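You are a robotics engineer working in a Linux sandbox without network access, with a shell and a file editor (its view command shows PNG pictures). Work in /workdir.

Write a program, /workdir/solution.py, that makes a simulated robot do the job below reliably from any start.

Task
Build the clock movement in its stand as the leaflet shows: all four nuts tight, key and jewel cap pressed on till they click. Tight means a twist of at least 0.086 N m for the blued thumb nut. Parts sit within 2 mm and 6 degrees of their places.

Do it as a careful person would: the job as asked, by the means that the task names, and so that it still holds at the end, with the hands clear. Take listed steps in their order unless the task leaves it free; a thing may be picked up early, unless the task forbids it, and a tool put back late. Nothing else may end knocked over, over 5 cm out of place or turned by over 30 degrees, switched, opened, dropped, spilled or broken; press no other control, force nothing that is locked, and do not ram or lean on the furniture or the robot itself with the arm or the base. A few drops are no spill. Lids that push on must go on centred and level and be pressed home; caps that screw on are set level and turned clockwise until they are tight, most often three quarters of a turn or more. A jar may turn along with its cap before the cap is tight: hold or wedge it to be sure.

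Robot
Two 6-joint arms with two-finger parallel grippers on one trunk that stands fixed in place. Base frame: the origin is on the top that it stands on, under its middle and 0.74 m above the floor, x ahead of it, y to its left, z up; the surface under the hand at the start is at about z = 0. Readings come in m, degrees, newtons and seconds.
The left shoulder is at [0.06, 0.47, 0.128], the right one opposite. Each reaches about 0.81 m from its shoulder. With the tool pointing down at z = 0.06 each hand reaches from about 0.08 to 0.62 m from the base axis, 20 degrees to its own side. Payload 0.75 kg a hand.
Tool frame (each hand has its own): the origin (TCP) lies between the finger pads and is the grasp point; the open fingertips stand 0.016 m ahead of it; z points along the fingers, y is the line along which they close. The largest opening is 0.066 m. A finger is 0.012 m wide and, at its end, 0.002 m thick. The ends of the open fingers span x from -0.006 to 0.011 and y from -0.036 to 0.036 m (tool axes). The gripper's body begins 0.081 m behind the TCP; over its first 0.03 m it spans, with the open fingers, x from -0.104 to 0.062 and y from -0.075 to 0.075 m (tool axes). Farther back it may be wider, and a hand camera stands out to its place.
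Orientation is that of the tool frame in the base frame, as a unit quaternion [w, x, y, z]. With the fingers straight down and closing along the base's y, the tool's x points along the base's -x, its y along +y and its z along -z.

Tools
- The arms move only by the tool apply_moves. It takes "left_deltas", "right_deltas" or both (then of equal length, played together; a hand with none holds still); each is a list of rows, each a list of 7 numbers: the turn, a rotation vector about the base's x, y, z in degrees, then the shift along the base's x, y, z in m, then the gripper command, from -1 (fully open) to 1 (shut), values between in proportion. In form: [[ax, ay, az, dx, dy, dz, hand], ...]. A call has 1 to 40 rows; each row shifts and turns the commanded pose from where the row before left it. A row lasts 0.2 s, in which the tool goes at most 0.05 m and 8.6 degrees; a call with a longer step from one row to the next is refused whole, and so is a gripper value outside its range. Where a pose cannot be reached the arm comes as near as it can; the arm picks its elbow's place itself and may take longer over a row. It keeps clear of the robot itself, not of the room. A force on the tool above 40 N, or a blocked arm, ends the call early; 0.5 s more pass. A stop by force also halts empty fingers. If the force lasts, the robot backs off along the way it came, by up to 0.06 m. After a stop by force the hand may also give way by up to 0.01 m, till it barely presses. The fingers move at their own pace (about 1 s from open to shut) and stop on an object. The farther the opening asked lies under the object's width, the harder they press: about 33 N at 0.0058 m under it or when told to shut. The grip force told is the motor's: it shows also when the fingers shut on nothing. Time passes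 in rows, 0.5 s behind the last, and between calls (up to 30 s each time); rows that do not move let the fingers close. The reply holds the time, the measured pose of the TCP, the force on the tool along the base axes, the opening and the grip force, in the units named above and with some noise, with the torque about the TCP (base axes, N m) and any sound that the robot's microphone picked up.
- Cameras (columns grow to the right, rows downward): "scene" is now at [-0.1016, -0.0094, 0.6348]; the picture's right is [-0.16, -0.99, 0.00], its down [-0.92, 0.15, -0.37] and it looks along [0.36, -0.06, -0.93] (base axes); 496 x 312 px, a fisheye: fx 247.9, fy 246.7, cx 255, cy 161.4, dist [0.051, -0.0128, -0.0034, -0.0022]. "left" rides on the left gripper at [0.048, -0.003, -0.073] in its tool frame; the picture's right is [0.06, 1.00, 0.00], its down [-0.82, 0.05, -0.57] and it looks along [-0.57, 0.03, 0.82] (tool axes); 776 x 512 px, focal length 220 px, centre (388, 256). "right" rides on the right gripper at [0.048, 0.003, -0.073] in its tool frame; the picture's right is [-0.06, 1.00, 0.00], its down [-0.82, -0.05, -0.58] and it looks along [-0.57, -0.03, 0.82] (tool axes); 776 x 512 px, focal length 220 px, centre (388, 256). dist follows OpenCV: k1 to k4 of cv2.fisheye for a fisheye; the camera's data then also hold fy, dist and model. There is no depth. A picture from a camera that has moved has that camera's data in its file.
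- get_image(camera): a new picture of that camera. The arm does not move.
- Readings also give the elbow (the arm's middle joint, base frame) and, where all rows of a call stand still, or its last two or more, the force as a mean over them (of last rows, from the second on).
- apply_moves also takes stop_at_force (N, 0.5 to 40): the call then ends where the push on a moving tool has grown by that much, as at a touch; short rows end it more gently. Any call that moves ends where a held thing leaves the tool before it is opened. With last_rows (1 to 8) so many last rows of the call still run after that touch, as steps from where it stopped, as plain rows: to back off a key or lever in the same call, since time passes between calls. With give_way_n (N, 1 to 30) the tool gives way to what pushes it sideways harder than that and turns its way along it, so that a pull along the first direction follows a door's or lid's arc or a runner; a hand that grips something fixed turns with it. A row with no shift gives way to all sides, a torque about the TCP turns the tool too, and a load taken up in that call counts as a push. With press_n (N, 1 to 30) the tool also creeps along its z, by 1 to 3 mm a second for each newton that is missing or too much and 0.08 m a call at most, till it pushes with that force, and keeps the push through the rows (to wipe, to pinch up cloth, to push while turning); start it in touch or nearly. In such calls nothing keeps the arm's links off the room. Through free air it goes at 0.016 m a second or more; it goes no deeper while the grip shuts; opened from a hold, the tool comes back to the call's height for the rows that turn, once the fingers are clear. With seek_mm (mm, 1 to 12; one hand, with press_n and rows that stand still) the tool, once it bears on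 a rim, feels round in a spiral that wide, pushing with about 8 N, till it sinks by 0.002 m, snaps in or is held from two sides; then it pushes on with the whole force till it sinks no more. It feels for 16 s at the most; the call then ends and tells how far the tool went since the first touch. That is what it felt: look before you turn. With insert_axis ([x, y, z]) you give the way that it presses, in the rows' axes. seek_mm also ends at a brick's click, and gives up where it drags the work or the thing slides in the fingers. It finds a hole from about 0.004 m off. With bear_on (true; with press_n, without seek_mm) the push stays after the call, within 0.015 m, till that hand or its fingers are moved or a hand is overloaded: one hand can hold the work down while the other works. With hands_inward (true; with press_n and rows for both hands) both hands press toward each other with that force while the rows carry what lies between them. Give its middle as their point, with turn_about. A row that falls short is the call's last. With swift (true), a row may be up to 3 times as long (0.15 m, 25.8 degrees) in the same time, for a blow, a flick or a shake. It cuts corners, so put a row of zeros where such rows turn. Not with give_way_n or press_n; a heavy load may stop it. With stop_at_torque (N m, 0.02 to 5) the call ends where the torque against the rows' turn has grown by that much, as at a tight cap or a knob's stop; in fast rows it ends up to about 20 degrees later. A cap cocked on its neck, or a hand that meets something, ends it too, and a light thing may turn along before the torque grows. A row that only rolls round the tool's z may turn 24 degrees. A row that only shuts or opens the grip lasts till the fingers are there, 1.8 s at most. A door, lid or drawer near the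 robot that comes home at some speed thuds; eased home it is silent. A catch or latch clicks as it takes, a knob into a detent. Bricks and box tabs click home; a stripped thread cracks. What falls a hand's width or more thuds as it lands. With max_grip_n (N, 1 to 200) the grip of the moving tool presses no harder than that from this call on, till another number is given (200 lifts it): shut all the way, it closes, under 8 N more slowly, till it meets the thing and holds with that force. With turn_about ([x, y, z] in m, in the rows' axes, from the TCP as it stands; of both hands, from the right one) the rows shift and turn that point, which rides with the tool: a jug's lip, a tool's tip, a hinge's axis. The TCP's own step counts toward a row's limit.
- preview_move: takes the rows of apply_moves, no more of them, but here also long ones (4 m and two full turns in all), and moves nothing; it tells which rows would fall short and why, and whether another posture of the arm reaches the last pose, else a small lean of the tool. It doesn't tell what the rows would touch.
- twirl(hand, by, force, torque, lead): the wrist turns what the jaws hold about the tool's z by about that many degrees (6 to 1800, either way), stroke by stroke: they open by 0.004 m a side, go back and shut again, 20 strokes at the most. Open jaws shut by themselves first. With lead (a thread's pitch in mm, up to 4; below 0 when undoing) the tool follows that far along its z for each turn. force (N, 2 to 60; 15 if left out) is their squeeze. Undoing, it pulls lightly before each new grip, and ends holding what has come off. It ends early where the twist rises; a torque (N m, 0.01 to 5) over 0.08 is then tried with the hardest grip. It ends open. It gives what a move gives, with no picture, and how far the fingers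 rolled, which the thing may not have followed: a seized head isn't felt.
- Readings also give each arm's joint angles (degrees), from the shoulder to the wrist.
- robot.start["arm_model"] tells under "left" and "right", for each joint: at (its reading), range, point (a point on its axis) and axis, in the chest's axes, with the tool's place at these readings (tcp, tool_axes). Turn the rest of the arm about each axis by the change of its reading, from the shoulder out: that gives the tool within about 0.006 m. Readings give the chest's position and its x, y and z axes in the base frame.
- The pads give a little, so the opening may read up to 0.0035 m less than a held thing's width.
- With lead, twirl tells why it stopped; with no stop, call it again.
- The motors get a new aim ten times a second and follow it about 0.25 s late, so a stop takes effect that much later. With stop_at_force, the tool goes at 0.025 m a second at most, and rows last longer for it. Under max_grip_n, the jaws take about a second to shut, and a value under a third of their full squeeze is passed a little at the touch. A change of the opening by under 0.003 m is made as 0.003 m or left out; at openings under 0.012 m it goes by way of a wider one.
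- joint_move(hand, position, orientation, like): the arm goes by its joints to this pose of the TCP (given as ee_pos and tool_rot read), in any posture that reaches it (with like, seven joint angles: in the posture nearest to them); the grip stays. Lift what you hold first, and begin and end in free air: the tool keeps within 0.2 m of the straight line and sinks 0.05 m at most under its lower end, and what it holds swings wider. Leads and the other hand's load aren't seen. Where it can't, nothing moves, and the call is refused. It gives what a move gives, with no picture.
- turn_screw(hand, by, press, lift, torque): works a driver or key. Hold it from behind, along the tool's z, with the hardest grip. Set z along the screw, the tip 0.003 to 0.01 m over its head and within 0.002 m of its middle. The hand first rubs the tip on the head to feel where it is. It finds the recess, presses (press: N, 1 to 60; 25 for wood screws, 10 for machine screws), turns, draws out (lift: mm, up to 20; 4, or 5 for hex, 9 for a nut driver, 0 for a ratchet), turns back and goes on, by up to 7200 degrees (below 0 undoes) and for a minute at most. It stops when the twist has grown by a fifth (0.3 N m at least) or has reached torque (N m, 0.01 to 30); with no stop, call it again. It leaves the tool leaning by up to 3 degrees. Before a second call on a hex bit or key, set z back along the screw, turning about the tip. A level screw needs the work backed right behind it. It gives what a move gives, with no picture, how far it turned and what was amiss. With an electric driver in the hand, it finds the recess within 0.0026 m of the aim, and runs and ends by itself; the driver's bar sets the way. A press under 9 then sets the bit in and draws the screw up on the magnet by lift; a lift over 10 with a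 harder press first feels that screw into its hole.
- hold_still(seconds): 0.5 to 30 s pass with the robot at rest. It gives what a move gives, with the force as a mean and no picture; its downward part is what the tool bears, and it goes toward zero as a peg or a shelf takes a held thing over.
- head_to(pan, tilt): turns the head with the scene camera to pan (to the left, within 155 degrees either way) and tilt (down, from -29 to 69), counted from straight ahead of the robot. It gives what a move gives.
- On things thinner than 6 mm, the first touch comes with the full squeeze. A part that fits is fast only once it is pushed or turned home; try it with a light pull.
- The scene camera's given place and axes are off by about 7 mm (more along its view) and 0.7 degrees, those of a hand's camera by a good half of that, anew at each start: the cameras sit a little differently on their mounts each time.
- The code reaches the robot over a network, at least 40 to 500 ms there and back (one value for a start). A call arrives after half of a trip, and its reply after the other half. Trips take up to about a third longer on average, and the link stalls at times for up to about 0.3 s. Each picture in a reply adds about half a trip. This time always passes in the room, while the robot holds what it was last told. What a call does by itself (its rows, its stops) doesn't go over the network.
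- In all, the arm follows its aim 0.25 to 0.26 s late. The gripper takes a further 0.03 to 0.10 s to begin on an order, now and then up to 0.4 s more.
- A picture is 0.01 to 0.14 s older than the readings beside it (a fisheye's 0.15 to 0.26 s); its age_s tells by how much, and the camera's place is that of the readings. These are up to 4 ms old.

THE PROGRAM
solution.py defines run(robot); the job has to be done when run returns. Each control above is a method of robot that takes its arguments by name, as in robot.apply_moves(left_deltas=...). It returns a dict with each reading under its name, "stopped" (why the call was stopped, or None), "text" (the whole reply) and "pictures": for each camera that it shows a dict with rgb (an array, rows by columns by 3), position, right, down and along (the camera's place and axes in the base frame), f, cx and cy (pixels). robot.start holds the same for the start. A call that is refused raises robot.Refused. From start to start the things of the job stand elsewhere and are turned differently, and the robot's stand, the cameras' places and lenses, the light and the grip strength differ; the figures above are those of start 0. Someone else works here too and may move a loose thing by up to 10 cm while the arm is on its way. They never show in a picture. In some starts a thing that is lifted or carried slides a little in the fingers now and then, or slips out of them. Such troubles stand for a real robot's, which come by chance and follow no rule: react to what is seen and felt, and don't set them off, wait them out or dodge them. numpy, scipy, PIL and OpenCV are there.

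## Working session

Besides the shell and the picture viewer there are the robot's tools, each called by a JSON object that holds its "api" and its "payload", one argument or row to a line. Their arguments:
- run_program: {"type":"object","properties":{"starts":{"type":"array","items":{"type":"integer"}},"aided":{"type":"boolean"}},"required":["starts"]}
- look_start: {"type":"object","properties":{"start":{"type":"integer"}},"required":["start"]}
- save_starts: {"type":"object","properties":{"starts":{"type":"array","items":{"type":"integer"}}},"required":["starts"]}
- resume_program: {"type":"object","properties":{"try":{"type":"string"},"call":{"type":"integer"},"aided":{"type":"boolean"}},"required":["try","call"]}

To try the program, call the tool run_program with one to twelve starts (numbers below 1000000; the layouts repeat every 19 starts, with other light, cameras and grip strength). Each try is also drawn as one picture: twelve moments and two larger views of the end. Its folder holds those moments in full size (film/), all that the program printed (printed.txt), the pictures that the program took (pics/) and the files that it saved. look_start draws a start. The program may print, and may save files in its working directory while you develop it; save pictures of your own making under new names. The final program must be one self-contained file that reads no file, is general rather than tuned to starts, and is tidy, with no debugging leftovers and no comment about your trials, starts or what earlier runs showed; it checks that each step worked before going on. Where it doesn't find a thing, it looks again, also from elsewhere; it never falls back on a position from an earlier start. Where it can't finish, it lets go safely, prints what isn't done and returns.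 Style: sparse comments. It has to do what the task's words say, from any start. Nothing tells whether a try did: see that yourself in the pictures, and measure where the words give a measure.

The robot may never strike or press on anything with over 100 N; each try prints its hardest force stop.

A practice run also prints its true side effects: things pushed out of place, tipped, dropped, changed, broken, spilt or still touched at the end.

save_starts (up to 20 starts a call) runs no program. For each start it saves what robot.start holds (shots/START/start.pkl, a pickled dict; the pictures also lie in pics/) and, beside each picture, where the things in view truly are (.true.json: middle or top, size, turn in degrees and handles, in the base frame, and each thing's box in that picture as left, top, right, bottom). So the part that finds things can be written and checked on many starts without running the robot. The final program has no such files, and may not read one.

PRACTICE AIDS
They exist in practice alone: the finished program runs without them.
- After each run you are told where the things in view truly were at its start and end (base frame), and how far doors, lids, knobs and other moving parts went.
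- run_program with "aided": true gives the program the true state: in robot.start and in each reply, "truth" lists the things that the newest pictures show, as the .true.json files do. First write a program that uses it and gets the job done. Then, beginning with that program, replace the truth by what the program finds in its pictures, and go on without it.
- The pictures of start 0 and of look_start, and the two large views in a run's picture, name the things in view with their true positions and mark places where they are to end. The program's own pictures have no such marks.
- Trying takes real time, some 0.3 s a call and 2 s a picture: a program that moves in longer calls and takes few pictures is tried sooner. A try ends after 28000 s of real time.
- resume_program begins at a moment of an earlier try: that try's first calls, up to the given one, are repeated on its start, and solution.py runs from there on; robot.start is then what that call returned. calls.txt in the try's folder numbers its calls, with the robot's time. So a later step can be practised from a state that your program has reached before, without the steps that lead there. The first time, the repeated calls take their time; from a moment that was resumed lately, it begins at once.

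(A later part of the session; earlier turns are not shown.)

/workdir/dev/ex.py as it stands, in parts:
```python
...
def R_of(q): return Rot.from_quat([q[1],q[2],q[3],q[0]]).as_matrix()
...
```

```bash
cd /workdir; cat runs/004*/printed.txt | cut -c1-170; ls -l --time-style=full-iso runs/004*/
```

```text
go [0.28, -0.08, 0.14] -> [0.2795, -0.0817, 0.1455] [-0.23  0.34 -0.11] None 4.2
[0, 0, 0] (0, 0, 0) -> [-0.3 -0.2 -1.3] [ 0.   0.1 -0.1] [279.2 -81.9 144.2] [60.6, 18.0, 0.0, 81.8, -0.1, 80.0, 60.5] [1.2, 1.6, 4.6] 5.2
[0, 0, 0] (0, 0, 0) -> [-0.1  0.  -0.2] [-0.1  0.  -0. ] [279.1 -81.9 144. ] [60.6, 18.0, 0.0, 81.8, -0.1, 80.0, 60.5] [1.7, 1.4, 3.6] 6.3
[0, 0, 0] (0, 0, 0) -> [ 0.  -0.1 -0.3] [0. 0. 0.] [279.1 -82.  143.7] [60.6, 18.0, 0.0, 81.9, -0.1, 80.0, 60.5] [0.8, 1.7, 4.3] 7.4
[1, 0, 0] (0, 0, 0) -> [ 0.2  0.  -0.2] [0. 0. 0.] [279.3 -82.  143.5] [60.6, 18.0, 0.0, 81.9, -0.1, 79.9, 60.5] [-2.3, -4.1, 1.6] 8.4
[1, 0, 0] (0, 0, 0) -> [-0.1 -0.1 -0.8] [-0.1 -0.  -0. ] [279.2 -82.1 142.7] [60.6, 18.1, 0.0, 81.9, -0.1, 79.9, 60.5] [-1.3, -4.8, 1.1] 9.4
[1, 0, 0] (0, 0, 0) -> [ 0.1  0.1 -0.6] [-0.1  0.1 -0. ] [279.3 -82.  142.1] [60.6, 18.2, 0.0, 81.9, -0.1, 79.9, 60.5] [-2.2, -4.6, 0.9] 10.5
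[1, 0, 0] (0, 0, 0) -> [ 1.  -0.5 -0.3] [0. 0. 0.] [280.3 -82.5 141.8] [60.5, 18.3, 0.0, 81.9, -0.1, 79.9, 60.4] [-4.7, -6.7, -0.5] 11.6
[1, 0, 0] (0, 0, 0) -> [ 0.9  0.4 -1.1] [-0.1  0.  -0. ] [281.2 -82.1 140.7] [60.4, 18.5, 0.0, 81.7, -0.1, 79.9, 60.3] [-5.9, -10.1, -2.5] 12.7
[1, 0, 0] (0, 0, 0) -> [ 0.9 -0.3  0.3] [ 0.1 -0.   0. ] [282.1 -82.4 141. ] [60.2, 18.5, 0.0, 81.7, -0.1, 79.9, 60.2] [-4.5, -6.9, -0.9] 13.8
[1, 0, 0] (0, 0, 0) -> [ 1.   0.5 -0.7] [0. 0. 0.] [283.1 -81.9 140.3] [60.1, 18.7, 0.0, 81.5, -0.1, 79.9, 60.1] [-5.8, -9.7, -3.3] 14.9
[1, 0, 0] (0, 0, 0) -> [ 1.2 -0.5  0.2] [0. 0. 0.] [284.3 -82.4 140.5] [60.0, 18.7, 0.0, 81.5, -0.1, 79.9, 60.0] [-4.8, -8.0, -1.7] 15.9
[-1, 0, 0] (0, 0, 0) -> [0.2 0.3 0.3] [0. 0. 0.] [284.5 -82.1 140.8] [60.0, 18.7, 0.0, 81.4, -0.1, 80.0, 60.0] [-6.1, -9.8, -2.0] 16.9
[-1, 0, 0] (0, 0, 0) -> [0.1 0.1 0. ] [0. 0. 0.] [284.6 -82.  140.8] [60.0, 18.8, 0.0, 81.3, -0.1, 80.0, 60.0] [-1.4, -2.9, 0.4] 18.0
[-1, 0, 0] (0, 0, 0) -> [ 0.   0.  -0.1] [0. 0. 0.] [284.6 -82.  140.7] [60.0, 18.8, 0.0, 81.3, -0.1, 80.0, 60.0] [-1.1, -0.9, 1.0] 19.1
[-1, 0, 0] (0, 0, 0) -> [-0.8  0.1 -0.2] [0. 0. 0.] [283.8 -81.9 140.5] [60.1, 18.8, 0.0, 81.3, -0.1, 80.0, 60.0] [-0.3, -0.7, 0.2] 20.1
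[-1, 0, 0] (0, 0, 0) -> [-0.2  0.1 -0.1] [0. 0. 0.] [283.6 -81.8 140.4] [60.1, 18.8, 0.0, 81.3, -0.1, 80.0, 60.1] [2.4, 5.1, 2.5] 21.2
[-1, 0, 0] (0, 0, 0) -> [-1.1  0.2 -0.5] [-0.1  0.  -0. ] [282.5 -81.6 139.9] [60.3, 18.8, 0.0, 81.5, -0.1, 80.0, 60.2] [2.4, 5.9, 3.3] 22.3
[-1, 0, 0] (0, 0, 0) -> [-1.  -0.5 -0.9] [-0.1  0.1 -0. ] [281.5 -82.1 139. ] [60.3, 18.8, 0.0, 81.6, -0.1, 79.9, 60.3] [2.9, 3.4, 2.1] 23.4
[-1, 0, 0] (0, 0, 0) -> [-0.7  0.1 -0.6] [ 0.   0.1 -0. ] [280.8 -82.  138.4] [60.4, 18.8, 0.0, 81.8, -0.1, 79.9, 60.4] [4.9, 7.1, 2.0] 24.4
[-1, 0, 0] (0, 0, 0) -> [-1.1  0.  -2.5] [-0.  -0.1  0. ] [279.7 -82.  135.9] [60.5, 18.8, 0.0, 82.2, -0.1, 79.4, 60.5] [6.2, 8.6, 2.5] 25.4
[-1, 0, 0] (0, 0, 0) -> [-0.9  0.6  0.1] [0. 0. 0.] [278.8 -81.4 136. ] [60.7, 18.7, 0.0, 82.3, -0.1, 79.4, 60.7] [5.9, 7.5, 0.6] 26.4
[-1, 0, 0] (0, 0, 0) -> [-1.1 -0.6 -1.6] [-0.2  0.1 -0. ] [277.7 -82.  134.4] [60.8, 18.7, 0.0, 82.6, -0.1, 79.3, 60.8] [6.4, 10.9, 1.7] 27.4
[-1, 0, 0] (0, 0, 0) -> [-1.2  0.4  0.3] [0. 0. 0.] [276.5 -81.6 134.7] [60.9, 18.7, 0.0, 82.6, -0.1, 79.3, 60.9] [5.6, 10.0, 1.9] 28.5
[-1, 0, 0] (0, 0, 0) -> [-1.  -0.4 -1. ] [-0.1  0.1 -0. ] [275.5 -82.  133.7] [61.0, 18.7, 0.0, 82.8, -0.1, 79.2, 61.0] [7.0, 11.5, 1.3] 29.6
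[-1, 0, 0] (0, 0, 0) -> [-0.7  0.6  0.1] [0. 0. 0.] [274.8 -81.4 133.8] [61.2, 18.6, 0.0, 82.9, -0.1, 79.2, 61.1] [6.7, 10.1, 0.5] 30.6
[1, 0, 0] (0, 0, 0) -> [-0.3 -0.3 -0.3] [0. 0. 0.] [274.5 -81.7 133.5] [61.2, 18.6, 0.0, 83.0, -0.1, 79.2, 61.1] [3.7, 5.1, -2.1] 31.7
[1, 0, 0] (0, 0, 0) -> [0.  0.  0.1] [0. 0. 0.] [274.5 -81.7 133.6] [61.2, 18.6, 0.0, 83.0, -0.1, 79.2, 61.1] [3.5, 4.7, -0.2] 32.7
[1, 0, 0] (0, 0, 0) -> [0.1 0.1 0.2] [0. 0. 0.] [274.6 -81.6 133.8] [61.2, 18.6, 0.0, 83.0, -0.1, 79.1, 61.1] [1.4, 3.7, -2.0] 33.8
[1, 0, 0] (0, 0, 0) -> [ 0.6 -0.5  0.2] [ 0.1  0.  -0. ] [275.2 -82.1 134. ] [61.0, 18.6, 0.0, 82.9, -0.1, 79.1, 61.0] [-0.4, 1.4, -2.8] 34.8
[1, 0, 0] (0, 0, 0) -> [0.6 0.3 0.7] [ 0.1 -0.1  0. ] [275.8 -81.8 134.7] [61.0, 18.5, 0.0, 82.8, -0.1, 79.1, 61.0] [-2.2, -2.2, -5.3] 35.9
[1, 0, 0] (0, 0, 0) -> [ 1.  -0.4  0.3] [0. 0. 0.] [276.8 -82.2 135. ] [60.8, 18.5, 0.0, 82.8, -0.1, 79.2, 60.8] [-0.9, -1.7, -3.8] 36.9
[0, 1, 0] (0, 0, 0) -> [0.6 0.7 1.3] [ 0.1 -0.1  0. ] [277.4 -81.5 136.3] [60.8, 18.5, 0.0, 82.5, -0.1, 79.3, 60.8] [-3.8, -5.5, -3.9] 38.0
[0, 1, 0] (0, 0, 0) -> [0.3 0.3 0.7] [0.1 0.  0. ] [277.7 -81.2 137. ] [60.8, 18.5, 0.0, 82.4, -0.1, 79.3, 60.8] [-4.3, -5.8, -4.7] 39.0
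[0, 1, 0] (0, 0, 0) -> [0.5 1.  1.6] [ 0.2 -0.1  0. ] [278.2 -80.2 138.6] [60.8, 18.5, 0.0, 82.0, -0.1, 79.4, 60.8] [-3.2, -8.3, -4.4] 40.2
[0, 1, 0] (0, 0, 0) -> [0.2 1.  1. ] [ 0.1 -0.1  0. ] [278.4 -79.2 139.6] [60.8, 18.5, 0.0, 81.8, -0.1, 79.4, 60.8] [-5.6, -10.0, -2.3] 41.3
[0, 1, 0] (0, 0, 0) -> [0.6 0.7 0.4] [ 0.1 -0.   0. ] [279.  -78.5 140. ] [60.8, 18.7, 0.0, 81.6, -0.1, 79.5, 60.8] [-5.7, -10.3, -2.4] 42.3
[0, 1, 0] (0, 0, 0) -> [0.6 0.8 0.3] [0. 0. 0.] [279.6 -77.7 140.3] [60.8, 18.8, 0.0, 81.3, -0.1, 79.6, 60.8] [-5.5, -10.8, -3.4] 43.3
[0, 1, 0] (0, 0, 0) -> [-0.5  1.   0.4] [0. 0. 0.] [279.1 -76.7 140.7] [60.9, 19.0, 0.0, 81.0, -0.1, 79.8, 60.9] [-4.9, -10.4, -3.6] 44.4
[0, 1, 0] (0, 0, 0) -> [ 0.2  0.4 -0.8] [-0.1  0.  -0. ] [279.3 -76.3 139.9] [60.9, 19.1, 0.0, 80.9, -0.1, 79.8, 60.9] [-5.2, -10.1, -2.9] 45.6
[0, -1, 0] (0, 0, 0) -> [0.  0.1 0.1] [0. 0. 0.] [279.3 -76.2 140. ] [60.9, 19.1, 0.0, 80.8, -0.1, 79.8, 60.9] [-4.1, -8.1, -2.3] 46.7
[0, -1, 0] (0, 0, 0) -> [0.1 0.1 0.1] [0. 0. 0.] [279.4 -76.1 140.1] [61.0, 19.2, 0.0, 80.8, -0.1, 79.8, 60.9] [-1.1, -2.2, -0.4] 47.7
[0, -1, 0] (0, 0, 0) -> [-0.1  0.  -0.1] [0. 0. 0.] [279.3 -76.1 140. ] [61.0, 19.2, 0.0, 80.8, -0.1, 79.8, 60.9] [2.1, 1.6, 1.9] 48.8
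[0, -1, 0] (0, 0, 0) -> [-0.5 -0.6 -0.7] [-0.1  0.1 -0. ] [278.8 -76.7 139.3] [61.0, 19.2, 0.0, 81.0, -0.1, 79.8, 60.9] [3.4, 5.8, 2.8] 49.8
[0, -1, 0] (0, 0, 0) -> [-0.2 -0.6 -0.7] [-0.1 -0.  -0. ] [278.6 -77.3 138.6] [61.0, 19.2, 0.0, 81.1, -0.1, 79.8, 60.9] [4.9, 6.4, 2.7] 50.8
[0, -1, 0] (0, 0, 0) -> [-0.9 -1.3 -2. ] [-0.3  0.2 -0. ] [277.7 -78.6 136.6] [60.9, 19.1, 0.0, 81.6, -0.1, 79.7, 60.9] [5.5, 9.6, 1.5] 51.8
[0, -1, 0] (0, 0, 0) -> [ 0.2 -0.6 -1. ] [0. 0. 0.] [277.9 -79.2 135.6] [60.9, 19.1, 0.0, 81.8, -0.1, 79.6, 60.9] [5.2, 10.0, 1.1] 52.9
[0, -1, 0] (0, 0, 0) -> [ 0.2 -0.7 -0.5] [-0.1  0.1 -0. ] [278.1 -79.9 135.1] [60.9, 19.1, 0.0, 81.9, -0.1, 79.6, 60.9] [6.2, 11.0, 2.1] 53.9
[0, -1, 0] (0, 0, 0) -> [-0.3 -1.5 -1.9] [-0.2  0.1 -0. ] [277.8 -81.4 133.2] [60.8, 19.0, 0.0, 82.3, -0.1, 79.5, 60.8] [8.2, 13.7, 0.6] 54.9
[0, -1, 0] (0, 0, 0) -> [ 0.  -0.4 -0.2] [0. 0. 0.] [277.8 -81.8 133. ] [60.8, 19.0, 0.0, 82.5, -0.1, 79.4, 60.7] [7.8, 14.0, 0.7] 56.0
[0, -1, 0] (0, 0, 0) -> [-0.1 -0.4  0. ] [0. 0. 0.] [277.7 -82.2 133. ] [60.7, 18.9, 0.0, 82.6, -0.1, 79.3, 60.7] [6.9, 13.0, 0.9] 57.0
[0, -1, 0] (0, 0, 0) -> [-0.1 -1.6  0.1] [0. 0. 0.] [277.6 -83.8 133.1] [60.6, 18.6, 0.0, 83.0, -0.1, 79.2, 60.6] [7.3, 14.4, 1.4] 58.1
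[0, -1, 0] (0, 0, 0) -> [ 0.  -0.4  0. ] [0. 0. 0.] [277.6 -84.2 133.1] [60.6, 18.6, 0.0, 83.1, -0.1, 79.1, 60.6] [7.3, 14.4, 1.6] 59.2
[0, -1, 0] (0, 0, 0) -> [ 0.  -1.1  0. ] [0. 0. 0.] [277.6 -85.3 133.1] [60.6, 18.4, 0.0, 83.4, -0.1, 79.1, 60.5] [7.2, 13.8, 0.5] 60.2
[0, 1, 0] (0, 0, 0) -> [-0.1 -0.1  0.1] [0. 0. 0.] [277.5 -85.4 133.2] [60.6, 18.3, 0.0, 83.4, -0.1, 79.1, 60.5] [5.7, 9.3, -0.1] 61.3
[0, 1, 0] (0, 0, 0) -> [ 0.1 -0.1  0.2] [ 0.1  0.  -0. ] [277.6 -85.5 133.4] [60.6, 18.3, 0.0, 83.4, -0.1, 79.0, 60.5] [1.7, 4.5, -2.9] 62.4
[0, 1, 0] (0, 0, 0) -> [0.  0.1 0.2] [0. 0. 0.] [277.6 -85.4 133.6] [60.5, 18.3, 0.0, 83.4, -0.1, 79.0, 60.5] [-1.5, -1.7, -4.6] 63.4
[0, 1, 0] (0, 0, 0) -> [-0.1  0.2  0.2] [0. 0. 0.] [277.5 -85.2 133.8] [60.5, 18.3, 0.0, 83.4, -0.1, 79.0, 60.5] [-1.2, -0.8, -3.1] 64.4
[0, 1, 0] (0, 0, 0) -> [0.8 1.1 1.9] [ 0.3 -0.2  0. ] [278.3 -84.1 135.7] [60.5, 18.3, 0.0, 83.0, -0.1, 79.1, 60.5] [-3.1, -4.7, -4.5] 65.4
[0, 1, 0] (0, 0, 0) -> [0.4 0.9 1.4] [ 0.1 -0.1  0. ] [278.7 -83.2 137.1] [60.5, 18.3, 0.0, 82.8, -0.1, 79.1, 60.5] [-3.3, -6.2, -3.8] 66.5
[0, 0, 1] (0, 0, 0) -> [0.1 0.  0.6] [0. 0. 0.] [278.8 -83.2 137.7] [60.6, 18.3, 0.0, 82.7, -0.1, 79.3, 60.5] [-2.9, -6.1, -3.4] 67.5
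[0, 0, 1] (0, 0, 0) -> [-0.1  0.3  0.7] [0. 0. 0.] [278.7 -82.9 138.4] [60.6, 18.3, 0.0, 82.5, -0.1, 79.5, 60.5] [-3.3, -6.3, -3.3] 68.6
[0, 0, 1] (0, 0, 0) -> [-0.1 -0.1  0.3] [-0.1  0.   0. ] [278.6 -83.  138.7] [60.6, 18.3, 0.0, 82.4, -0.1, 79.6, 60.5] [-2.6, -5.4, -4.2] 69.7
[0, 0, 1] (0, 0, 0) -> [ 0.2 -0.1  1.2] [ 0.   0.1 -0. ] [278.8 -83.1 139.9] [60.6, 18.3, 0.0, 82.2, -0.1, 79.9, 60.5] [-2.3, -5.7, -4.1] 70.7
[0, 0, 1] (0, 0, 0) -> [-0.1 -0.1  0.7] [0. 0. 0.] [278.7 -83.2 140.6] [60.6, 18.3, 0.0, 82.1, -0.1, 80.1, 60.5] [-3.1, -5.2, -4.4] 71.8
[0, 0, 1] (0, 0, 0) -> [-0.2  0.2  1. ] [0. 0. 0.] [278.5 -83.  141.6] [60.6, 18.3, 0.0, 81.9, -0.1, 80.3, 60.5] [-2.1, -4.5, -4.7] 72.9
[0, 0, 1] (0, 0, 0) -> [0.1 0.  1. ] [0. 0. 0.] [278.6 -83.  142.6] [60.6, 18.2, 0.0, 81.7, -0.1, 80.5, 60.5] [-3.4, -4.2, -4.4] 73.9
[0, 0, 1] (0, 0, 0) -> [0.1 0.  0.9] [0. 0. 0.] [278.7 -83.  143.5] [60.6, 18.2, 0.0, 81.5, -0.1, 80.7, 60.5] [-1.8, -4.8, -4.6] 75.0
[0, 0, -1] (0, 0, 0) -> [0.1 0.2 0.2] [0. 0. 0.] [278.8 -82.8 143.7] [60.6, 18.2, 0.0, 81.5, -0.1, 80.7, 60.5] [-0.9, -2.3, -1.9] 76.0
[0, 0, -1] (0, 0, 0) -> [0.  0.1 0.2] [0. 0. 0.] [278.8 -82.7 143.9] [60.6, 18.2, 0.0, 81.5, -0.1, 80.7, 60.5] [-0.9, -1.2, -1.6] 77.0
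[0, 0, -1] (0, 0, 0) -> [0.2 0.7 0.2] [ 0.1 -0.1  0. ] [279.  -82.  144.1] [60.6, 18.2, 0.0, 81.5, -0.1, 80.5, 60.5] [0.5, 2.0, 1.6] 78.1
[0, 0, -1] (0, 0, 0) -> [ 0.4  0.6 -0.1] [ 0.2 -0.1  0. ] [279.4 -81.4 144. ] [60.6, 18.2, 0.0, 81.5, -0.1, 80.3, 60.5] [3.1, 5.4, 3.2] 79.2
[0, 0, -1] (0, 0, 0) -> [-0.1 -0.5 -0.7] [-0.1 -0.  -0. ] [279.3 -81.9 143.3] [60.6, 18.2, 0.0, 81.7, -0.1, 80.2, 60.5] [3.8, 7.0, 2.9] 80.3
[0, 0, -1] (0, 0, 0) -> [ 0.2  0.5 -0.4] [ 0.2 -0.1  0. ] [279.5 -81.4 142.9] [60.6, 18.2, 0.0, 81.7, -0.1, 79.9, 60.5] [2.9, 4.9, 3.1] 81.3
[0, 0, -1] (0, 0, 0) -> [-0.3 -0.3 -1.3] [-0.1  0.1 -0. ] [279.2 -81.7 141.6] [60.6, 18.2, 0.0, 82.0, -0.1, 79.7, 60.5] [4.0, 5.1, 2.9] 82.3
[0, 0, -1] (0, 0, 0) -> [-0.1 -0.1 -1. ] [ 0.1 -0.   0. ] [279.1 -81.8 140.6] [60.6, 18.2, 0.0, 82.1, -0.1, 79.6, 60.5] [2.9, 5.3, 2.9] 83.4
[0, 0, -1] (0, 0, 0) -> [ 0.1 -0.3 -1.2] [-0.  -0.1 -0. ] [279.2 -82.1 139.4] [60.6, 18.2, 0.0, 82.4, -0.1, 79.3, 60.5] [3.6, 4.8, 4.1] 84.4
[0, 0, -1] (0, 0, 0) -> [-0.1  0.3 -0.7] [0. 0. 0.] [279.1 -81.8 138.7] [60.6, 18.2, 0.0, 82.5, -0.1, 79.1, 60.5] [2.5, 5.3, 4.0] 85.6
[0, 0, -1] (0, 0, 0) -> [ 0.2  0.4 -0.1] [ 0.1 -0.   0. ] [279.3 -81.4 138.6] [60.6, 18.2, 0.0, 82.5, -0.1, 79.0, 60.5] [2.1, 2.1, 3.3] 86.6
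[0, 0, -1] (0, 0, 0) -> [ 0.  -0.1 -0.4] [0. 0. 0.] [279.3 -81.5 138.2] [60.6, 18.2, 0.0, 82.6, -0.1, 78.9, 60.5] [2.5, 4.1, 4.1] 87.6
[0, 0, -1] (0, 0, 0) -> [ 0.  0. -1.] [0. 0. 0.] [279.3 -81.5 137.2] [60.6, 18.2, 0.0, 82.8, -0.1, 78.7, 60.5] [2.5, 3.8, 3.1] 88.7
[0, 0, -1] (0, 0, 0) -> [ 0.1  0.3 -0.2] [ 0.1 -0.1  0. ] [279.4 -81.2 137. ] [60.6, 18.2, 0.0, 82.9, -0.1, 78.5, 60.6] [1.4, 2.2, 2.7] 89.7
[0, 0, 1] (0, 0, 0) -> [ 0.  -0.1 -0.1] [0. 0. 0.] [279.4 -81.3 136.9] [60.6, 18.2, 0.0, 82.9, -0.1, 78.5, 60.6] [1.6, 2.7, 1.9] 90.8
[0, 0, 1] (0, 0, 0) -> [-0.1  0.  -0.2] [0. 0. 0.] [279.3 -81.3 136.7] [60.6, 18.2, 0.0, 82.9, -0.1, 78.5, 60.6] [-0.5, -0.7, -0.5] 91.9
[0, 0, 1] (0, 0, 0) -> [-0.1 -0.1  0. ] [-0.   0.1  0. ] [279.2 -81.4 136.7] [60.6, 18.2, 0.0, 82.9, -0.1, 78.5, 60.6] [0.2, -1.4, -0.9] 92.9
[0, 0, 1] (0, 0, 0) -> [-0.7 -1.2 -0.3] [-0.5  0.1 -0. ] [278.5 -82.6 136.4] [60.6, 18.3, 0.0, 82.9, -0.1, 78.9, 60.5] [-4.0, -7.5, -3.7] 94.0
[0, 0, 1] (0, 0, 0) -> [0.1 0.  0.1] [0.1 0.  0. ] [278.6 -82.6 136.5] [60.6, 18.3, 0.0, 82.9, -0.1, 78.9, 60.5] [-3.2, -5.7, -2.6] 95.0
[0, 0, 1] (0, 0, 0) -> [-0.2 -0.2  0.2] [-0.1  0.1 -0. ] [278.4 -82.8 136.7] [60.6, 18.3, 0.0, 82.8, 0.0, 79.0, 60.6] [-3.3, -4.4, -2.5] 96.0
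[0, 0, 0] (0, 0, 0) -> [0.  0.1 0.1] [0. 0. 0.] [278.4 -82.7 136.8] [60.6, 18.3, 0.0, 82.8, 0.0, 79.0, 60.6] [-2.3, -3.6, -2.1] 97.1
[0, 0, 0] (0, 0, 0) -> [ 0.  -0.1  0.3] [0. 0. 0.] [278.4 -82.8 137.1] [60.6, 18.3, 0.0, 82.8, 0.0, 79.0, 60.6] [-2.7, -4.3, -2.5] 98.2
[0, 0, 0] (0, 0, 0) -> [0.  0.1 0.1] [-0.  -0.1  0. ] [278.4 -82.7 137.2] [60.6, 18.3, 0.0, 82.8, 0.0, 79.1, 60.6] [-1.7, -3.4, -2.5] 99.3
[5, 0, 0] (0, 0, 0) -> [3.4 0.  3.6] [ 0.3 -0.1  0. ] [281.8 -82.7 140.8] [60.2, 18.3, 0.0, 82.1, 0.0, 79.4, 60.2] [-5.9, -9.6, -3.1] 100.3
[0, 0, 0] (0, 0, 0) -> [0.3 0.1 0.1] [ 0.   0.  -0.1] [282.1 -82.6 140.9] [60.2, 18.3, 0.0, 82.1, 0.0, 79.4, 60.2] [-5.1, -9.6, -3.2] 101.4
[5, 0, 0] (0, 0, 0) -> [ 5.3 -0.2 -0.7] [0. 0. 0.] [287.4 -82.8 140.2] [59.6, 18.7, 0.0, 81.5, 0.0, 79.6, 59.6] [-5.7, -9.6, -3.0] 102.4
[0, 0, 0] (0, 0, 0) -> [0.1 0.1 0.1] [0. 0. 0.] [287.5 -82.7 140.3] [59.6, 18.8, 0.0, 81.4, 0.0, 79.6, 59.6] [-5.7, -10.1, -2.6] 103.4
[-5, 0, 0] (0, 0, 0) -> [-2.   1.2  0. ] [-0.  -0.   0.1] [285.5 -81.5 140.3] [59.9, 18.8, 0.0, 81.4, 0.0, 79.6, 59.9] [1.9, 1.8, 1.6] 104.5
[0, 0, 0] (0, 0, 0) -> [-0.1 -0.1 -0.2] [0. 0. 0.] [285.4 -81.6 140.1] [59.9, 18.8, 0.0, 81.4, 0.0, 79.6, 59.9] [3.2, 5.3, 3.2] 105.6
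[-5, 0, 0] (0, 0, 0) -> [-4.7 -0.6 -3.8] [-0.6  0.3 -0. ] [280.7 -82.2 136.3] [60.4, 18.8, 0.0, 82.1, 0.0, 79.5, 60.3] [5.4, 9.7, 2.6] 106.6
[0, 0, 0] (0, 0, 0) -> [-0.1 -0.1 -0.1] [-0.1 -0.   0. ] [280.6 -82.3 136.2] [60.4, 18.8, 0.0, 82.2, 0.0, 79.5, 60.3] [5.2, 8.6, 2.3] 107.7
[-5, 0, 0] (0, 0, 0) -> [-5.   0.6 -2.9] [-0.2  0.2 -0. ] [275.6 -81.7 133.3] [61.0, 18.7, 0.0, 82.8, 0.0, 79.2, 60.9] [7.9, 12.9, 1.9] 108.7
[0, 0, 0] (0, 0, 0) -> [-0.1 -0.1  0. ] [0. 0. 0.] [275.5 -81.8 133.3] [61.0, 18.7, 0.0, 82.8, 0.0, 79.2, 60.9] [6.3, 11.7, 0.9] 109.7
[5, 0, 0] (0, 0, 0) -> [ 1.1 -0.9  0.1] [0. 0. 0.] [276.6 -82.7 133.4] [60.8, 18.7, 0.0, 82.8, 0.0, 79.2, 60.8] [-0.8, -0.9, -4.0] 110.7
[0, 0, 0] (0, 0, 0) -> [0.6 0.6 0.9] [ 0.2 -0.1  0. ] [277.2 -82.1 134.3] [60.8, 18.7, 0.0, 82.7, 0.0, 79.2, 60.8] [-2.5, -1.5, -4.8] 111.8
[20, 0, 0] (0, 0, 0) -> [21.  -0.9  6.6] [ 0.7 -0.5 -0.2] [298.2 -83.  140.9] [58.4, 19.8, 0.0, 79.7, 0.0, 80.3, 58.6] [-6.8, -10.3, -2.8] 112.8
[0, 0, 0] (0, 0, 0) -> [ 0.2  0.3 -0.2] [-0.1  0.   0.1] [298.4 -82.7 140.7] [58.4, 19.9, 0.0, 79.6, 0.0, 80.3, 58.5] [-6.1, -9.9, -2.7] 113.9
[-20, 0, 0] (0, 0, 0) -> [-18.3   1.5  -7.8] [-0.9  0.6  0.3] [280.1 -81.2 132.9] [60.5, 19.3, 0.0, 82.0, 0.0, 79.5, 60.3] [7.7, 12.6, 0.8] 115.0
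[0, 0, 0] (0, 0, 0) -> [-0.1 -0.2  0. ] [-0.  -0.  -0.1] [280.  -81.4 132.9] [60.5, 19.2, 0.0, 82.1, 0.0, 79.5, 60.4] [6.1, 13.1, 0.0] 116.0
[0, 5, 0] (0, 0, 0) -> [-0.9  2.6  2.7] [ 0.5 -0.2 -0.1] [279.1 -78.8 135.6] [60.8, 19.2, 0.0, 81.6, 0.0, 79.5, 60.8] [-3.0, -5.1, -4.0] 117.1
[0, 0, 0] (0, 0, 0) -> [0.1 0.3 0.5] [0. 0. 0.] [279.2 -78.5 136.1] [60.8, 19.2, 0.0, 81.5, 0.0, 79.6, 60.8] [-2.8, -5.8, -3.9] 118.1
[0, 5, 0] (0, 0, 0) -> [-0.3  4.6  4.7] [ 0.6 -0.3  0. ] [278.9 -73.9 140.8] [61.1, 19.5, 0.0, 80.2, 0.0, 80.1, 61.1] [-5.0, -9.8, -2.8] 119.1
[0, 0, 0] (0, 0, 0) -> [0.  0.2 0.1] [0. 0. 0.] [278.9 -73.7 140.9] [61.1, 19.5, 0.0, 80.2, 0.0, 80.1, 61.1] [-5.2, -10.5, -2.2] 120.1
[0, -5, 0] (0, 0, 0) -> [-1.4 -2.  -3.7] [-0.6  0.3 -0. ] [277.5 -75.7 137.2] [61.1, 19.5, 0.0, 80.9, 0.0, 79.9, 61.1] [3.5, 7.9, 2.3] 121.2
[0, 0, 0] (0, 0, 0) -> [ 0.  -0.1 -0.1] [0. 0. 0.] [277.5 -75.8 137.1] [61.1, 19.5, 0.0, 80.9, 0.0, 79.9, 61.1] [3.8, 8.9, 2.6] 122.2
[0, -5, 0] (0, 0, 0) -> [ 0.5 -4.7 -4.5] [-0.5  0.2 -0.1] [278.  -80.5 132.6] [60.8, 19.3, 0.0, 82.2, 0.0, 79.5, 60.8] [7.1, 13.6, 1.1] 123.3
[0, 0, 0] (0, 0, 0) -> [ 0.  -0.3  0.2] [0. 0. 0.] [278.  -80.8 132.8] [60.8, 19.2, 0.0, 82.2, 0.0, 79.4, 60.8] [6.4, 13.7, 1.6] 124.3
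[0, -5, 0] (0, 0, 0) -> [-0.9 -4.8 -0.1] [0.1 0.  0.1] [277.1 -85.6 132.7] [60.6, 18.3, 0.0, 83.5, 0.0, 79.0, 60.6] [7.2, 13.3, 1.4] 125.4
[0, 0, 0] (0, 0, 0) -> [-0.1 -0.2  0. ] [0. 0. 0.] [277.  -85.8 132.7] [60.6, 18.3, 0.0, 83.6, 0.0, 79.0, 60.6] [5.9, 12.3, 0.7] 126.5
[0, 5, 0] (0, 0, 0) -> [1.5 2.6 3.9] [ 0.5 -0.3  0. ] [278.5 -83.2 136.6] [60.6, 18.3, 0.0, 82.9, 0.0, 79.1, 60.6] [-2.9, -6.5, -3.2] 127.6
[0, 0, 0] (0, 0, 0) -> [0.1 0.1 0.2] [0. 0. 0.] [278.6 -83.1 136.8] [60.6, 18.3, 0.0, 82.8, 0.0, 79.1, 60.6] [-2.4, -5.9, -3.8] 128.6
[0, 20, 0] (0, 0, 0) -> [-0.9 19.7  3.6] [ 0.5 -0.2  0.1] [277.7 -63.4 140.4] [61.8, 21.2, 0.0, 77.6, 0.0, 80.9, 61.7] [-5.6, -10.5, -2.8] 129.7
[0, 0, 0] (0, 0, 0) -> [0.6 0.9 0.2] [0. 0. 0.] [278.3 -62.5 140.6] [61.9, 21.3, 0.0, 77.4, -0.1, 81.0, 61.7] [-6.0, -10.6, -2.7] 130.7
[0, -20, 0] (0, 0, 0) -> [  0.4 -18.2  -7.6] [-0.9  0.6 -0.3] [278.7 -80.7 133. ] [60.7, 19.3, 0.0, 82.1, 0.0, 79.5, 60.8] [6.6, 12.2, 1.7] 131.8
[0, 0, 0] (0, 0, 0) -> [-0.2 -0.5 -0.3] [0.  0.  0.1] [278.5 -81.2 132.7] [60.7, 19.2, 0.0, 82.2, 0.0, 79.4, 60.8] [6.4, 11.6, -0.2] 132.8
[0, 0, 5] (0, 0, 0) -> [-0.8 -1.3  0.9] [-0.3  0.1  0. ] [277.7 -82.5 133.6] [60.7, 19.1, 0.0, 82.2, 0.0, 79.9, 60.8] [1.8, 1.8, -6.7] 133.9
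[0, 0, 0] (0, 0, 0) -> [0.  0.1 0.4] [0. 0. 0.] [277.7 -82.4 134. ] [60.7, 19.1, 0.0, 82.2, 0.0, 80.0, 60.8] [1.1, 2.6, -5.4] 135.0
[0, 0, 5] (0, 0, 0) -> [0.3 0.3 5. ] [0. 0. 0.] [278.  -82.1 139. ] [60.7, 19.0, 0.0, 81.3, 0.0, 80.9, 60.8] [1.0, 1.6, -6.6] 136.0
[0, 0, 0] (0, 0, 0) -> [0.1 0.1 0.5] [0. 0. 0.] [278.1 -82.  139.5] [60.7, 19.0, 0.0, 81.2, 0.0, 81.0, 60.8] [1.1, 1.4, -5.8] 137.1
[0, 0, -5] (0, 0, 0) -> [ 0.5  1.1 -0.6] [ 0.3 -0.1 -0. ] [278.6 -80.9 138.9] [60.7, 19.0, 0.0, 81.4, 0.0, 80.4, 60.8] [6.5, 12.1, 1.4] 138.2
[0, 0, 0] (0, 0, 0) -> [-0.1 -0.2 -0.4] [0. 0. 0.] [278.5 -81.1 138.5] [60.7, 18.9, 0.0, 81.5, 0.0, 80.3, 60.8] [6.7, 12.3, 1.1] 139.2
[0, 0, -5] (0, 0, 0) -> [ 0.  -0.5 -3.6] [ 0.1 -0.1  0. ] [278.5 -81.6 134.9] [60.7, 18.9, 0.0, 82.2, 0.0, 79.5, 60.8] [6.5, 11.6, 1.9] 140.3
[0, 0, 0] (0, 0, 0) -> [-0.1  0.3 -0.5] [ 0.1 -0.  -0. ] [278.4 -81.3 134.4] [60.7, 18.9, 0.0, 82.4, 0.0, 79.3, 60.8] [6.3, 10.5, 1.0] 141.3
[0, 0, -5] (0, 0, 0) -> [ 0.2 -0.1 -2.9] [ 0.1 -0.1  0. ] [278.6 -81.4 131.5] [60.7, 18.9, 0.0, 82.9, 0.0, 78.6, 60.8] [4.9, 10.4, 2.1] 142.3
[0, 0, 0] (0, 0, 0) -> [ 0.   0.  -0.1] [0. 0. 0.] [278.6 -81.4 131.4] [60.7, 18.9, 0.0, 82.9, 0.0, 78.6, 60.8] [5.2, 9.3, 2.5] 143.4
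[0, 0, 5] (0, 0, 0) -> [-0.9 -1.4  0.1] [-0.3  0.1 -0. ] [277.7 -82.8 131.5] [60.7, 18.8, 0.0, 83.0, 0.0, 79.0, 60.8] [1.1, 0.0, -4.1] 144.4
[0, 0, 0] (0, 0, 0) -> [0.  0.1 0.3] [0. 0. 0.] [277.7 -82.7 131.8] [60.7, 18.8, 0.0, 82.9, 0.0, 79.0, 60.8] [1.0, 1.3, -4.8] 145.5
[0, 0, 20] (0, 0, 0) -> [ 0.3  0.9 16.2] [-0.5  0.2 -0. ] [278.  -81.8 148. ] [60.7, 18.8, 0.0, 79.9, 0.0, 82.5, 60.8] [0.1, 1.5, -6.0] 146.7
[0, 0, 0] (0, 0, 0) -> [ 0.  -0.3  0.6] [0. 0. 0.] [278.  -82.1 148.6] [60.7, 18.7, 0.0, 79.9, 0.0, 82.6, 60.8] [1.7, 2.6, -5.9] 147.7
[0, 0, -20] (0, 0, 0) -> [  0.6   0.9 -11.4] [ 0.8 -0.3  0. ] [278.6 -81.2 137.2] [60.7, 18.7, 0.0, 82.1, 0.0, 79.5, 60.8] [4.7, 8.5, 1.5] 148.7
[0, 0, 0] (0, 0, 0) -> [ 0.   0.  -0.1] [0. 0. 0.] [278.6 -81.2 137.1] [60.7, 18.7, 0.0, 82.2, 0.0, 79.4, 60.8] [4.2, 7.5, 1.8] 149.8
total 4508
-rw-r--r-- 1 agent agent    3153 1970-01-01 00:00:00.000000000 +0000 calls.txt
drwxr-xr-x 2 agent agent    4096 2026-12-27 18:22:49.204098182 +0000 film
-rw-r--r-- 1 agent agent 1433796 1970-01-01 00:00:00.000000000 +0000 film.png
-rw-r--r-- 1 agent agent 3137997 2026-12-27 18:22:44.792097996 +0000 log.pkl
drwxr-xr-x 2 agent agent    4096 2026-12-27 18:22:04.014706035 +0000 pics
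-rw-r--r-- 1 agent agent   19170 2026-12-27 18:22:44.788097996 +0000 printed.txt
-rw-r--r-- 1 agent agent     878 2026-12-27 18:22:03.680096262 +0000 solution.py
```

```bash
cd /workdir; cat > dev/kin.py <<'E'
import numpy as np
from scipy.spatial.transform import Rotation as Rot
def Rx(a): c,s=np.cos(a),np.sin(a); return np.array([[1,0,0],[0,c,-s],[0,s,c]])
def Ry(a): c,s=np.cos(a),np.sin(a); return np.array([[c,0,s],[0,1,0],[-s,0,c]])
def Rz(a): c,s=np.cos(a),np.sin(a); return np.array([[c,-s,0],[s,c,0],[0,0,1]])
T0=np.array([[0,0,1.],[0,-1,0],[1,0,0]])
def fk(h,q,full=False):
    sg=1 if h=='right' else -1
    q=np.radians(q)
    p=np.array([0.06,-0.47*sg,0.128]);R=Rz(sg*q[0]);P=[p];A=[np.array([0,0,sg])]
    P.append(p);A.append(R[:,1]);R=R@Ry(q[1]);p=p+R@[0.06,0,0.3]
    P.append(p);A.append(R[:,1]);R=R@Ry(q[2]);p=p+R@[0.3,0,0]
    P.append(p);A.append(sg*R[:,0]);R=R@Rx(sg*q[3])
    P.append(p);A.append(R[:,1]);R=R@Ry(q[4])
    P.append(p);A.append(sg*R[:,0]);R=R@Rx(sg*q[5]);p=p+R@[0.2,0,0]
    R=R@np.array([[0,0,1.],[0,1,0],[-1,0,0]])
    if full:
        J=np.array([np.r_[np.cross(a,p-o),a] for a,o in zip(A,P)]).T
        return p,R,J
    return p,R
def ik(h,p,R,q):
    q=np.array(q,float)
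    for i in range(20):
        p0,R0,J=fk(h,q,True)
        e=np.r_[p-p0,Rot.from_matrix(R@R0.T).as_rotvec()]
        q+=np.degrees(np.linalg.solve(J.T@J+1e-9*np.eye(6),J.T@e))
        if np.abs(e).max()<1e-8: break
    return q
E
cat > dev/a1.py <<'E'
import sys;sys.path.insert(0,'/workdir/dev')
from ex import *;from kin import *
st,log=pickle.load(open('runs/004_start0/log.pkl','rb'))
for h in ('left','right'):
    q=np.delete(st['arm_model'][h]['at'],2);p,R=fk(h,q);print(p,st[h+'_ee_pos'],R-np.array(st['arm_model'][h]['tool_axes']).T)
h='right'
E=[]
pc=np.array(st[h+'_ee_pos']);Rc=R_of(st[h+'_tool_rot'])
for l in log:
    if l[1]!=h: continue
    r=l[4];q=np.delete(r[h+'_joint angles'],2);p,R=fk(h,q)
    E.append(p-r[h+'_ee_pos'])
    for row in l[2]:
        pc=pc+row[3:6];Rc=Rot.from_rotvec(np.radians(row[:3])).as_matrix()@Rc
    qc=ik(h,pc,Rc,q);qm=ik(h,np.array(r[h+'_ee_pos']),R_of(r[h+'_tool_rot']),q)
    if len(E)<30 or len(E)>92: print((np.array(l[2][0][3:6])*1000).round(0),qm.round(2)[[0,1,2,4]],(qc-qm).round(2))
print(np.mean(E,0),np.std(E,0))
E
python3 dev/a1.py
```

```text
[0.0761 0.4483 0.0853] [0.3397, 0.0937, 0.2283] [[ 0.3646  0.4855 -0.5873]
 [-0.4897 -0.652   0.7889]
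 [ 0.5917  0.7856  1.0167]]
[ 0.0547 -0.4762  0.1118] [0.3245, -0.1376, 0.2612] [[ 0.3979 -0.4929 -0.6136]
 [ 0.499  -0.6182 -0.7695]
 [ 0.6174 -0.7665  1.0161]]
[ -9.  12. -24.] [ 600.6  -400.44  210.89  279.92] [-720.03   -0.76    0.04    0.19    0.35 -719.94]
[0. 0. 0.] [-119.42 -400.46  210.67  280.1 ] [-0.   -0.74  0.26  0.09  0.16 -0.02]
[0. 0. 0.] [ 588.01 -804.52  309.81 1312.4 ] [ -707.43   403.33   -98.88 -3309.11 -1032.13  2125.1 ]
[0. 0. 0.] [-2771.1   -378.9    148.61  1080.6 ] [2651.68  -22.29   62.32  906.41 -800.34 2076.71]
[1. 0. 0.] [-1388.22    -2.8     79.22  2945.81] [   548.68    -38.49    131.85 -55655.93  -3025.6  -56818.85]
[1. 0. 0.] [31208.38  -365.78  -554.23 25639.91] [-31328.17    642.23   -219.81  -1424.39 -24341.43  21541.37]
[1. 0. 0.] [3923.66 -835.63  251.57  -40.57] [-4763.42  1514.14   -40.2  -7750.04  -959.54  1221.2 ]
[1. 0. 0.] [ 780.45 -992.2   930.9   511.88] [-900.32  590.62 -719.38   -0.05 -231.81 -540.42]
[1. 0. 0.] [-479.6  -401.05  210.88  280.02] [  1842.35  -1602.78    -78.61   7394.63  -1476.62 -20419.08]
[1. 0. 0.] [  2588.91 -39827.65   -339.5   40265.47] [ -6130.23  38943.57   1227.3    6087.78 -40489.51  -2894.85]
[1. 0. 0.] [ 1729.49  -842.83    42.89 -1300.06] [-1849.68   732.39   -52.24   509.34  2229.85  4521.93]
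[1. 0. 0.] [-79472.23  -1714.54    636.13  50881.31] [ 77911.93   1672.57   -424.01 -50797.31 -51321.46 -42779.8 ]
[-1.  0.  0.] [ 4350.79 -9886.99 19738.47  4941.56] [ -5550.99   9485.11 -19526.5   18042.93  -4661.65 -28887.25]
[-1.  0.  0.] [-840.   -110.53 -368.7   569.18] [ 719.91 -291.25  580.52    0.32 -289.22  720.19]
[-1.  0.  0.] [-840.   -110.55 -368.68  569.19] [ 6021.06 -1409.26   148.39  4488.48  2566.93  9630.33]
[-1.  0.  0.] [  412.7  -5123.72   963.09  4066.05] [ -8683.31   -491.53  -1308.16 -18245.32   2477.61 -53888.2 ]
[-1.  0.  0.] [ 960.13 -110.63 -368.54  569.13] [-719.88 -290.86  579.91    0.32 -289.02 -719.6 ]
[-1.  0.  0.] [1222.37 -363.03   -3.13 2208.69] [  -82.01    91.09   214.35   183.95 -2057.98 -1310.46]
[-1.  0.  0.] [-2819.65  -271.71   210.84   151.16] [ -719.88   -69.62  -219.3   -899.65 -2750.95  9180.43]
[-1.  0.  0.] [8160.39 2118.75  210.74 2239.85] [-7919.81 -2519.94     0.19  1980.07 -1959.58 -5579.82]
[-1.  0.  0.] [-119.44 -401.2   210.18  280.72] [ 0.13  0.1   0.61  0.17 -0.41  0.1 ]
[-1.  0.  0.] [  60.69 -271.12  210.22  151.2 ] [-179.89 -129.89    0.42    0.35  129.16 -179.59]
[-1.  0.  0.] [ 3120.67 -1480.86  3447.54  -437.2 ] [-2403.42  2280.14 -3168.   -3563.17 -3080.17 -4848.06]
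[-1.  0.  0.] [-70600.91  -5224.63  10158.33  37692.68] [ 70481.93   4823.81  -9947.97  -3590.46 -37412.22  66717.23]
[-1.  0.  0.] [-620.28 -230.74   83.98 -129.67] [-184.32  105.52  185.57 -953.05  157.21 -597.97]
[-1.  0.  0.] [ 241.13 -401.2   209.77  280.72] [-179.88   59.2  -217.22    0.13  158.72 -179.9 ]
[1. 0. 0.] [ 241.14 -401.13  209.61  280.81] [ 7961.94 -1152.24   -65.4  56849.53  2345.3  65235.32]
[1. 0. 0.] [ 241.14 -401.13  209.62  280.8 ] [-0.12  0.31  0.73  0.13 -0.34 -0.14]
[1. 0. 0.] [ 241.14 -401.15  209.69  280.75] [-0.22  0.24  0.81  0.13 -0.34 -0.25]
[0. 0. 0.] [ 240.21 -400.73  210.44  280.6 ] [-3860.76   683.65 -1986.7   2156.92 -2254.27   692.75]
[5. 0. 0.] [-15060.39   -341.38    351.54     79.52] [16019.86   -60.8   -139.12   360.08   200.23 15659.73]
[0. 0. 0.] [-5780.74  -212.13   138.12   933.12] [  3185.57   1752.71  -2895.16   4025.63   7271.76 -11143.98]
[-5.  0.  0.] [ 599.9  -470.65  351.48  150.52] [-179.88  198.57 -139.81 -179.83   -0.11 -359.73]
[0. 0. 0.] [-660.09 -991.92 1291.07 -209.46] [ 1080.11   719.84 -1079.4   -359.83   359.87  -359.74]
[-5.  0.  0.] [5674.47 -197.41  781.43 -628.47] [-5793.89  -203.78  -570.5  -3531.32   908.73  3255.41]
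[0. 0. 0.] [ 240.42 -401.33  210.43  280.44] [-359.84    0.14    0.5     0.13   -0.18 -359.86]
[-5.  0.  0.] [-479.03 -471.99   -7.17  511.61] [ 360.16  360.97   -0.42  180.07 -303.    540.22]
[0. 0. 0.] [ 240.98 -761.25  209.75  799.27] [ -359.84   650.24  -217.34  -899.97  -590.66 -1259.85]
[5. 0. 0.] [-119.2  -401.2   209.69  280.74] [359.78   0.01   1.24   0.04  -0.48 359.77]
[0. 0. 0.] [ 3531.22 -2007.71   145.98  -788.22] [-3290.64  1606.51    64.95  4545.93  1068.48 -5720.63]
[20.  0.  0.] [  -572.54   7100.63 -13909.14   5822.07] [ 2313.3  -6820.63 13309.41  3731.65 -5961.27  -604.03]
[0. 0. 0.] [ 1145.85 -1042.41  -170.58  4079.53] [-11527.46   1063.     -200.8    8262.12   -920.34  -1484.88]
[-20.   0.   0.] [ 534.62  278.18   56.31 -291.89] [  8525.89  -1991.75    156.42  -9684.56   -997.03 -10480.85]
[0. 0. 0.] [-119.47 -401.83  210.55  280.41] [ 360.05  360.64    0.38    0.1  -360.15  360.15]
[0. 5. 0.] [2220.78 -271.3   210.94  150.72] [-1979.89  -130.75     1.3      0.14   129.09 -1979.77]
[0. 0. 0.] [-119.21 -401.78  211.1   280.32] [-3059.9    129.51     1.14   360.07   949.71 -3419.91]
[0. 5. 0.] [ 781.11 -632.39  932.22  210.14] [  -719.92  27719.67 -56158.65    720.18  28080.71  -1799.76]
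[0. 0. 0.] [-420.92  -71.56  751.21 1265.49] [   482.11  27158.84 -55977.64   -428.11  27025.37  -1230.29]
[ 0. -5.  0.] [2221.15   88.23 -508.26  929.61] [-2340.26  -918.58  1578.65 -2699.87 -1079.64 -5400.14]
[0. 0. 0.] [ 421.14   88.26 -508.3   929.59] [ -540.25  -918.61  1578.69   540.13 -1079.63  -720.14]
[ 0. -5.  0.] [ 240.81 -401.8   210.45  280.48] [-0.23  0.61  0.48  0.09 -0.22 -0.36]
[0. 0. 0.] [ 4419.87 -2072.63   431.84   830.3 ] [  -4179.29    1671.43    -220.91  346859.65    -550.03 -125755.4 ]
[ 0. -5.  0.] [ 240.56 -400.79  208.93  281.09] [  -0.3   360.44    0.72    0.04 -360.39   -0.31]
[0. 0. 0.] [ 779.16   70.15  239.69 -147.56] [ -718.9   -341.58   -30.04 -1543.23   299.34   258.7 ]
[0. 5. 0.] [11398.01  -469.83    -3.31 -3082.9 ] [-11517.43     68.63    214.24  14106.15   3363.17   1866.64]
[0. 0. 0.] [ 6233.28  -481.62    22.53 -3278.65] [-6352.7     80.43   188.4  -6763.66  3558.91   236.54]
[ 0. 20.  0.] [     61.88   75686.79 -153145.18   77611.92] [    -0.09 -76680.45 154801.51   -179.82 -78184.59   -179.82]
[0. 0. 0.] [     61.86   65606.64 -132984.81   61707.86] [    -0.07 -66304.56 134051.1   -7199.82 -61986.23  28440.19]
[  0. -20.   0.] [63538.88  -663.49   140.32 -4567.08] [ -63298.3      262.29      70.61  195235.56    4847.35 -237645.21]
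[0. 0. 0.] [ 240.68 -401.66  210.26  280.64] [-2132.4    703.52  -114.55  -695.23   184.55 -4271.05]
[0. 0. 5.] [ 1680.72 -4431.79  -727.67  2008.34] [-1620.14  4159.08   939.31  1080.22 -1857.27 -5220.07]
[0. 0. 0.] [-5853.14 -1198.45   159.29    37.21] [ 5913.72   925.74    52.35  5545.07   113.85 -9876.81]
[0. 0. 5.] [ 1680.71   318.53 -1228.82   999.16] [-1800.13  -719.4   1441.19     0.1   -720.67 -1800.27]
[0. 0. 0.] [ 8862.92 -3207.22  1193.05  1112.18] [ -9342.34   2806.35   -980.68  -5581.34   -833.68 -21391.76]
[ 0.  0. -5.] [ 235.62  365.43 -601.37 -359.09] [-715.04 -766.45  813.01 -759.71  638.47 -835.59]
[0. 0. 0.] [-2489.67 -7641.43    79.54  9267.74] [ 2370.25  7240.41   132.1  58249.12 -8988.36 58296.37]
[ 0.  0. -5.] [ 240.68 -401.4   210.29  280.5 ] [-0.1   0.21  0.64  0.08 -0.23 -0.23]
[0. 0. 0.] [  60.68 -270.9   210.18  151.23] [ 179.9   229.71    0.75    0.05 -230.96  179.83]
[ 0.  0. -5.] [ 4112.67  4215.63   186.71 -2891.42] [-5311.73 -4326.76  -190.33 -4309.07  2687.41   449.3 ]
[0. 0. 0.] [   60.67  1889.67 -2310.38 -2008.93] [ -1259.73  -2000.8    2306.77  30426.2    1804.92 -35273.11]
[0. 0. 5.] [-119.29 -401.33  209.51  281.1 ] [ 359.86  360.13    1.42    0.14 -360.84  359.72]
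[0. 0. 0.] [  60.72 -270.37  209.58  208.5 ] [  -0.14   -1.47    1.35 -179.72  -57.59 -180.01]
[ 0.  0. 20.] [   60.75  1166.56 -2667.34  1592.01] [ 14627.23   4942.98   8913.6   41402.7  -10964.41  11410.72]
[0. 0. 0.] [ -4364.33   8659.91 -17495.72 -10797.42] [  4784.9   -7561.93  14964.44 -28228.83  12320.71 -22752.61]
[  0.   0. -20.] [ 240.68 -401.22  210.46  280.4 ] [-0.11  0.03  0.47  0.07 -0.14 -0.23]
[0. 0. 0.] [ 240.68 -401.22  210.45  280.42] [-0.11  0.03  0.48  0.07 -0.15 -0.23]
[-0.2694 -0.4783 -0.0386] [0.0036 0.0031 0.0054]
```

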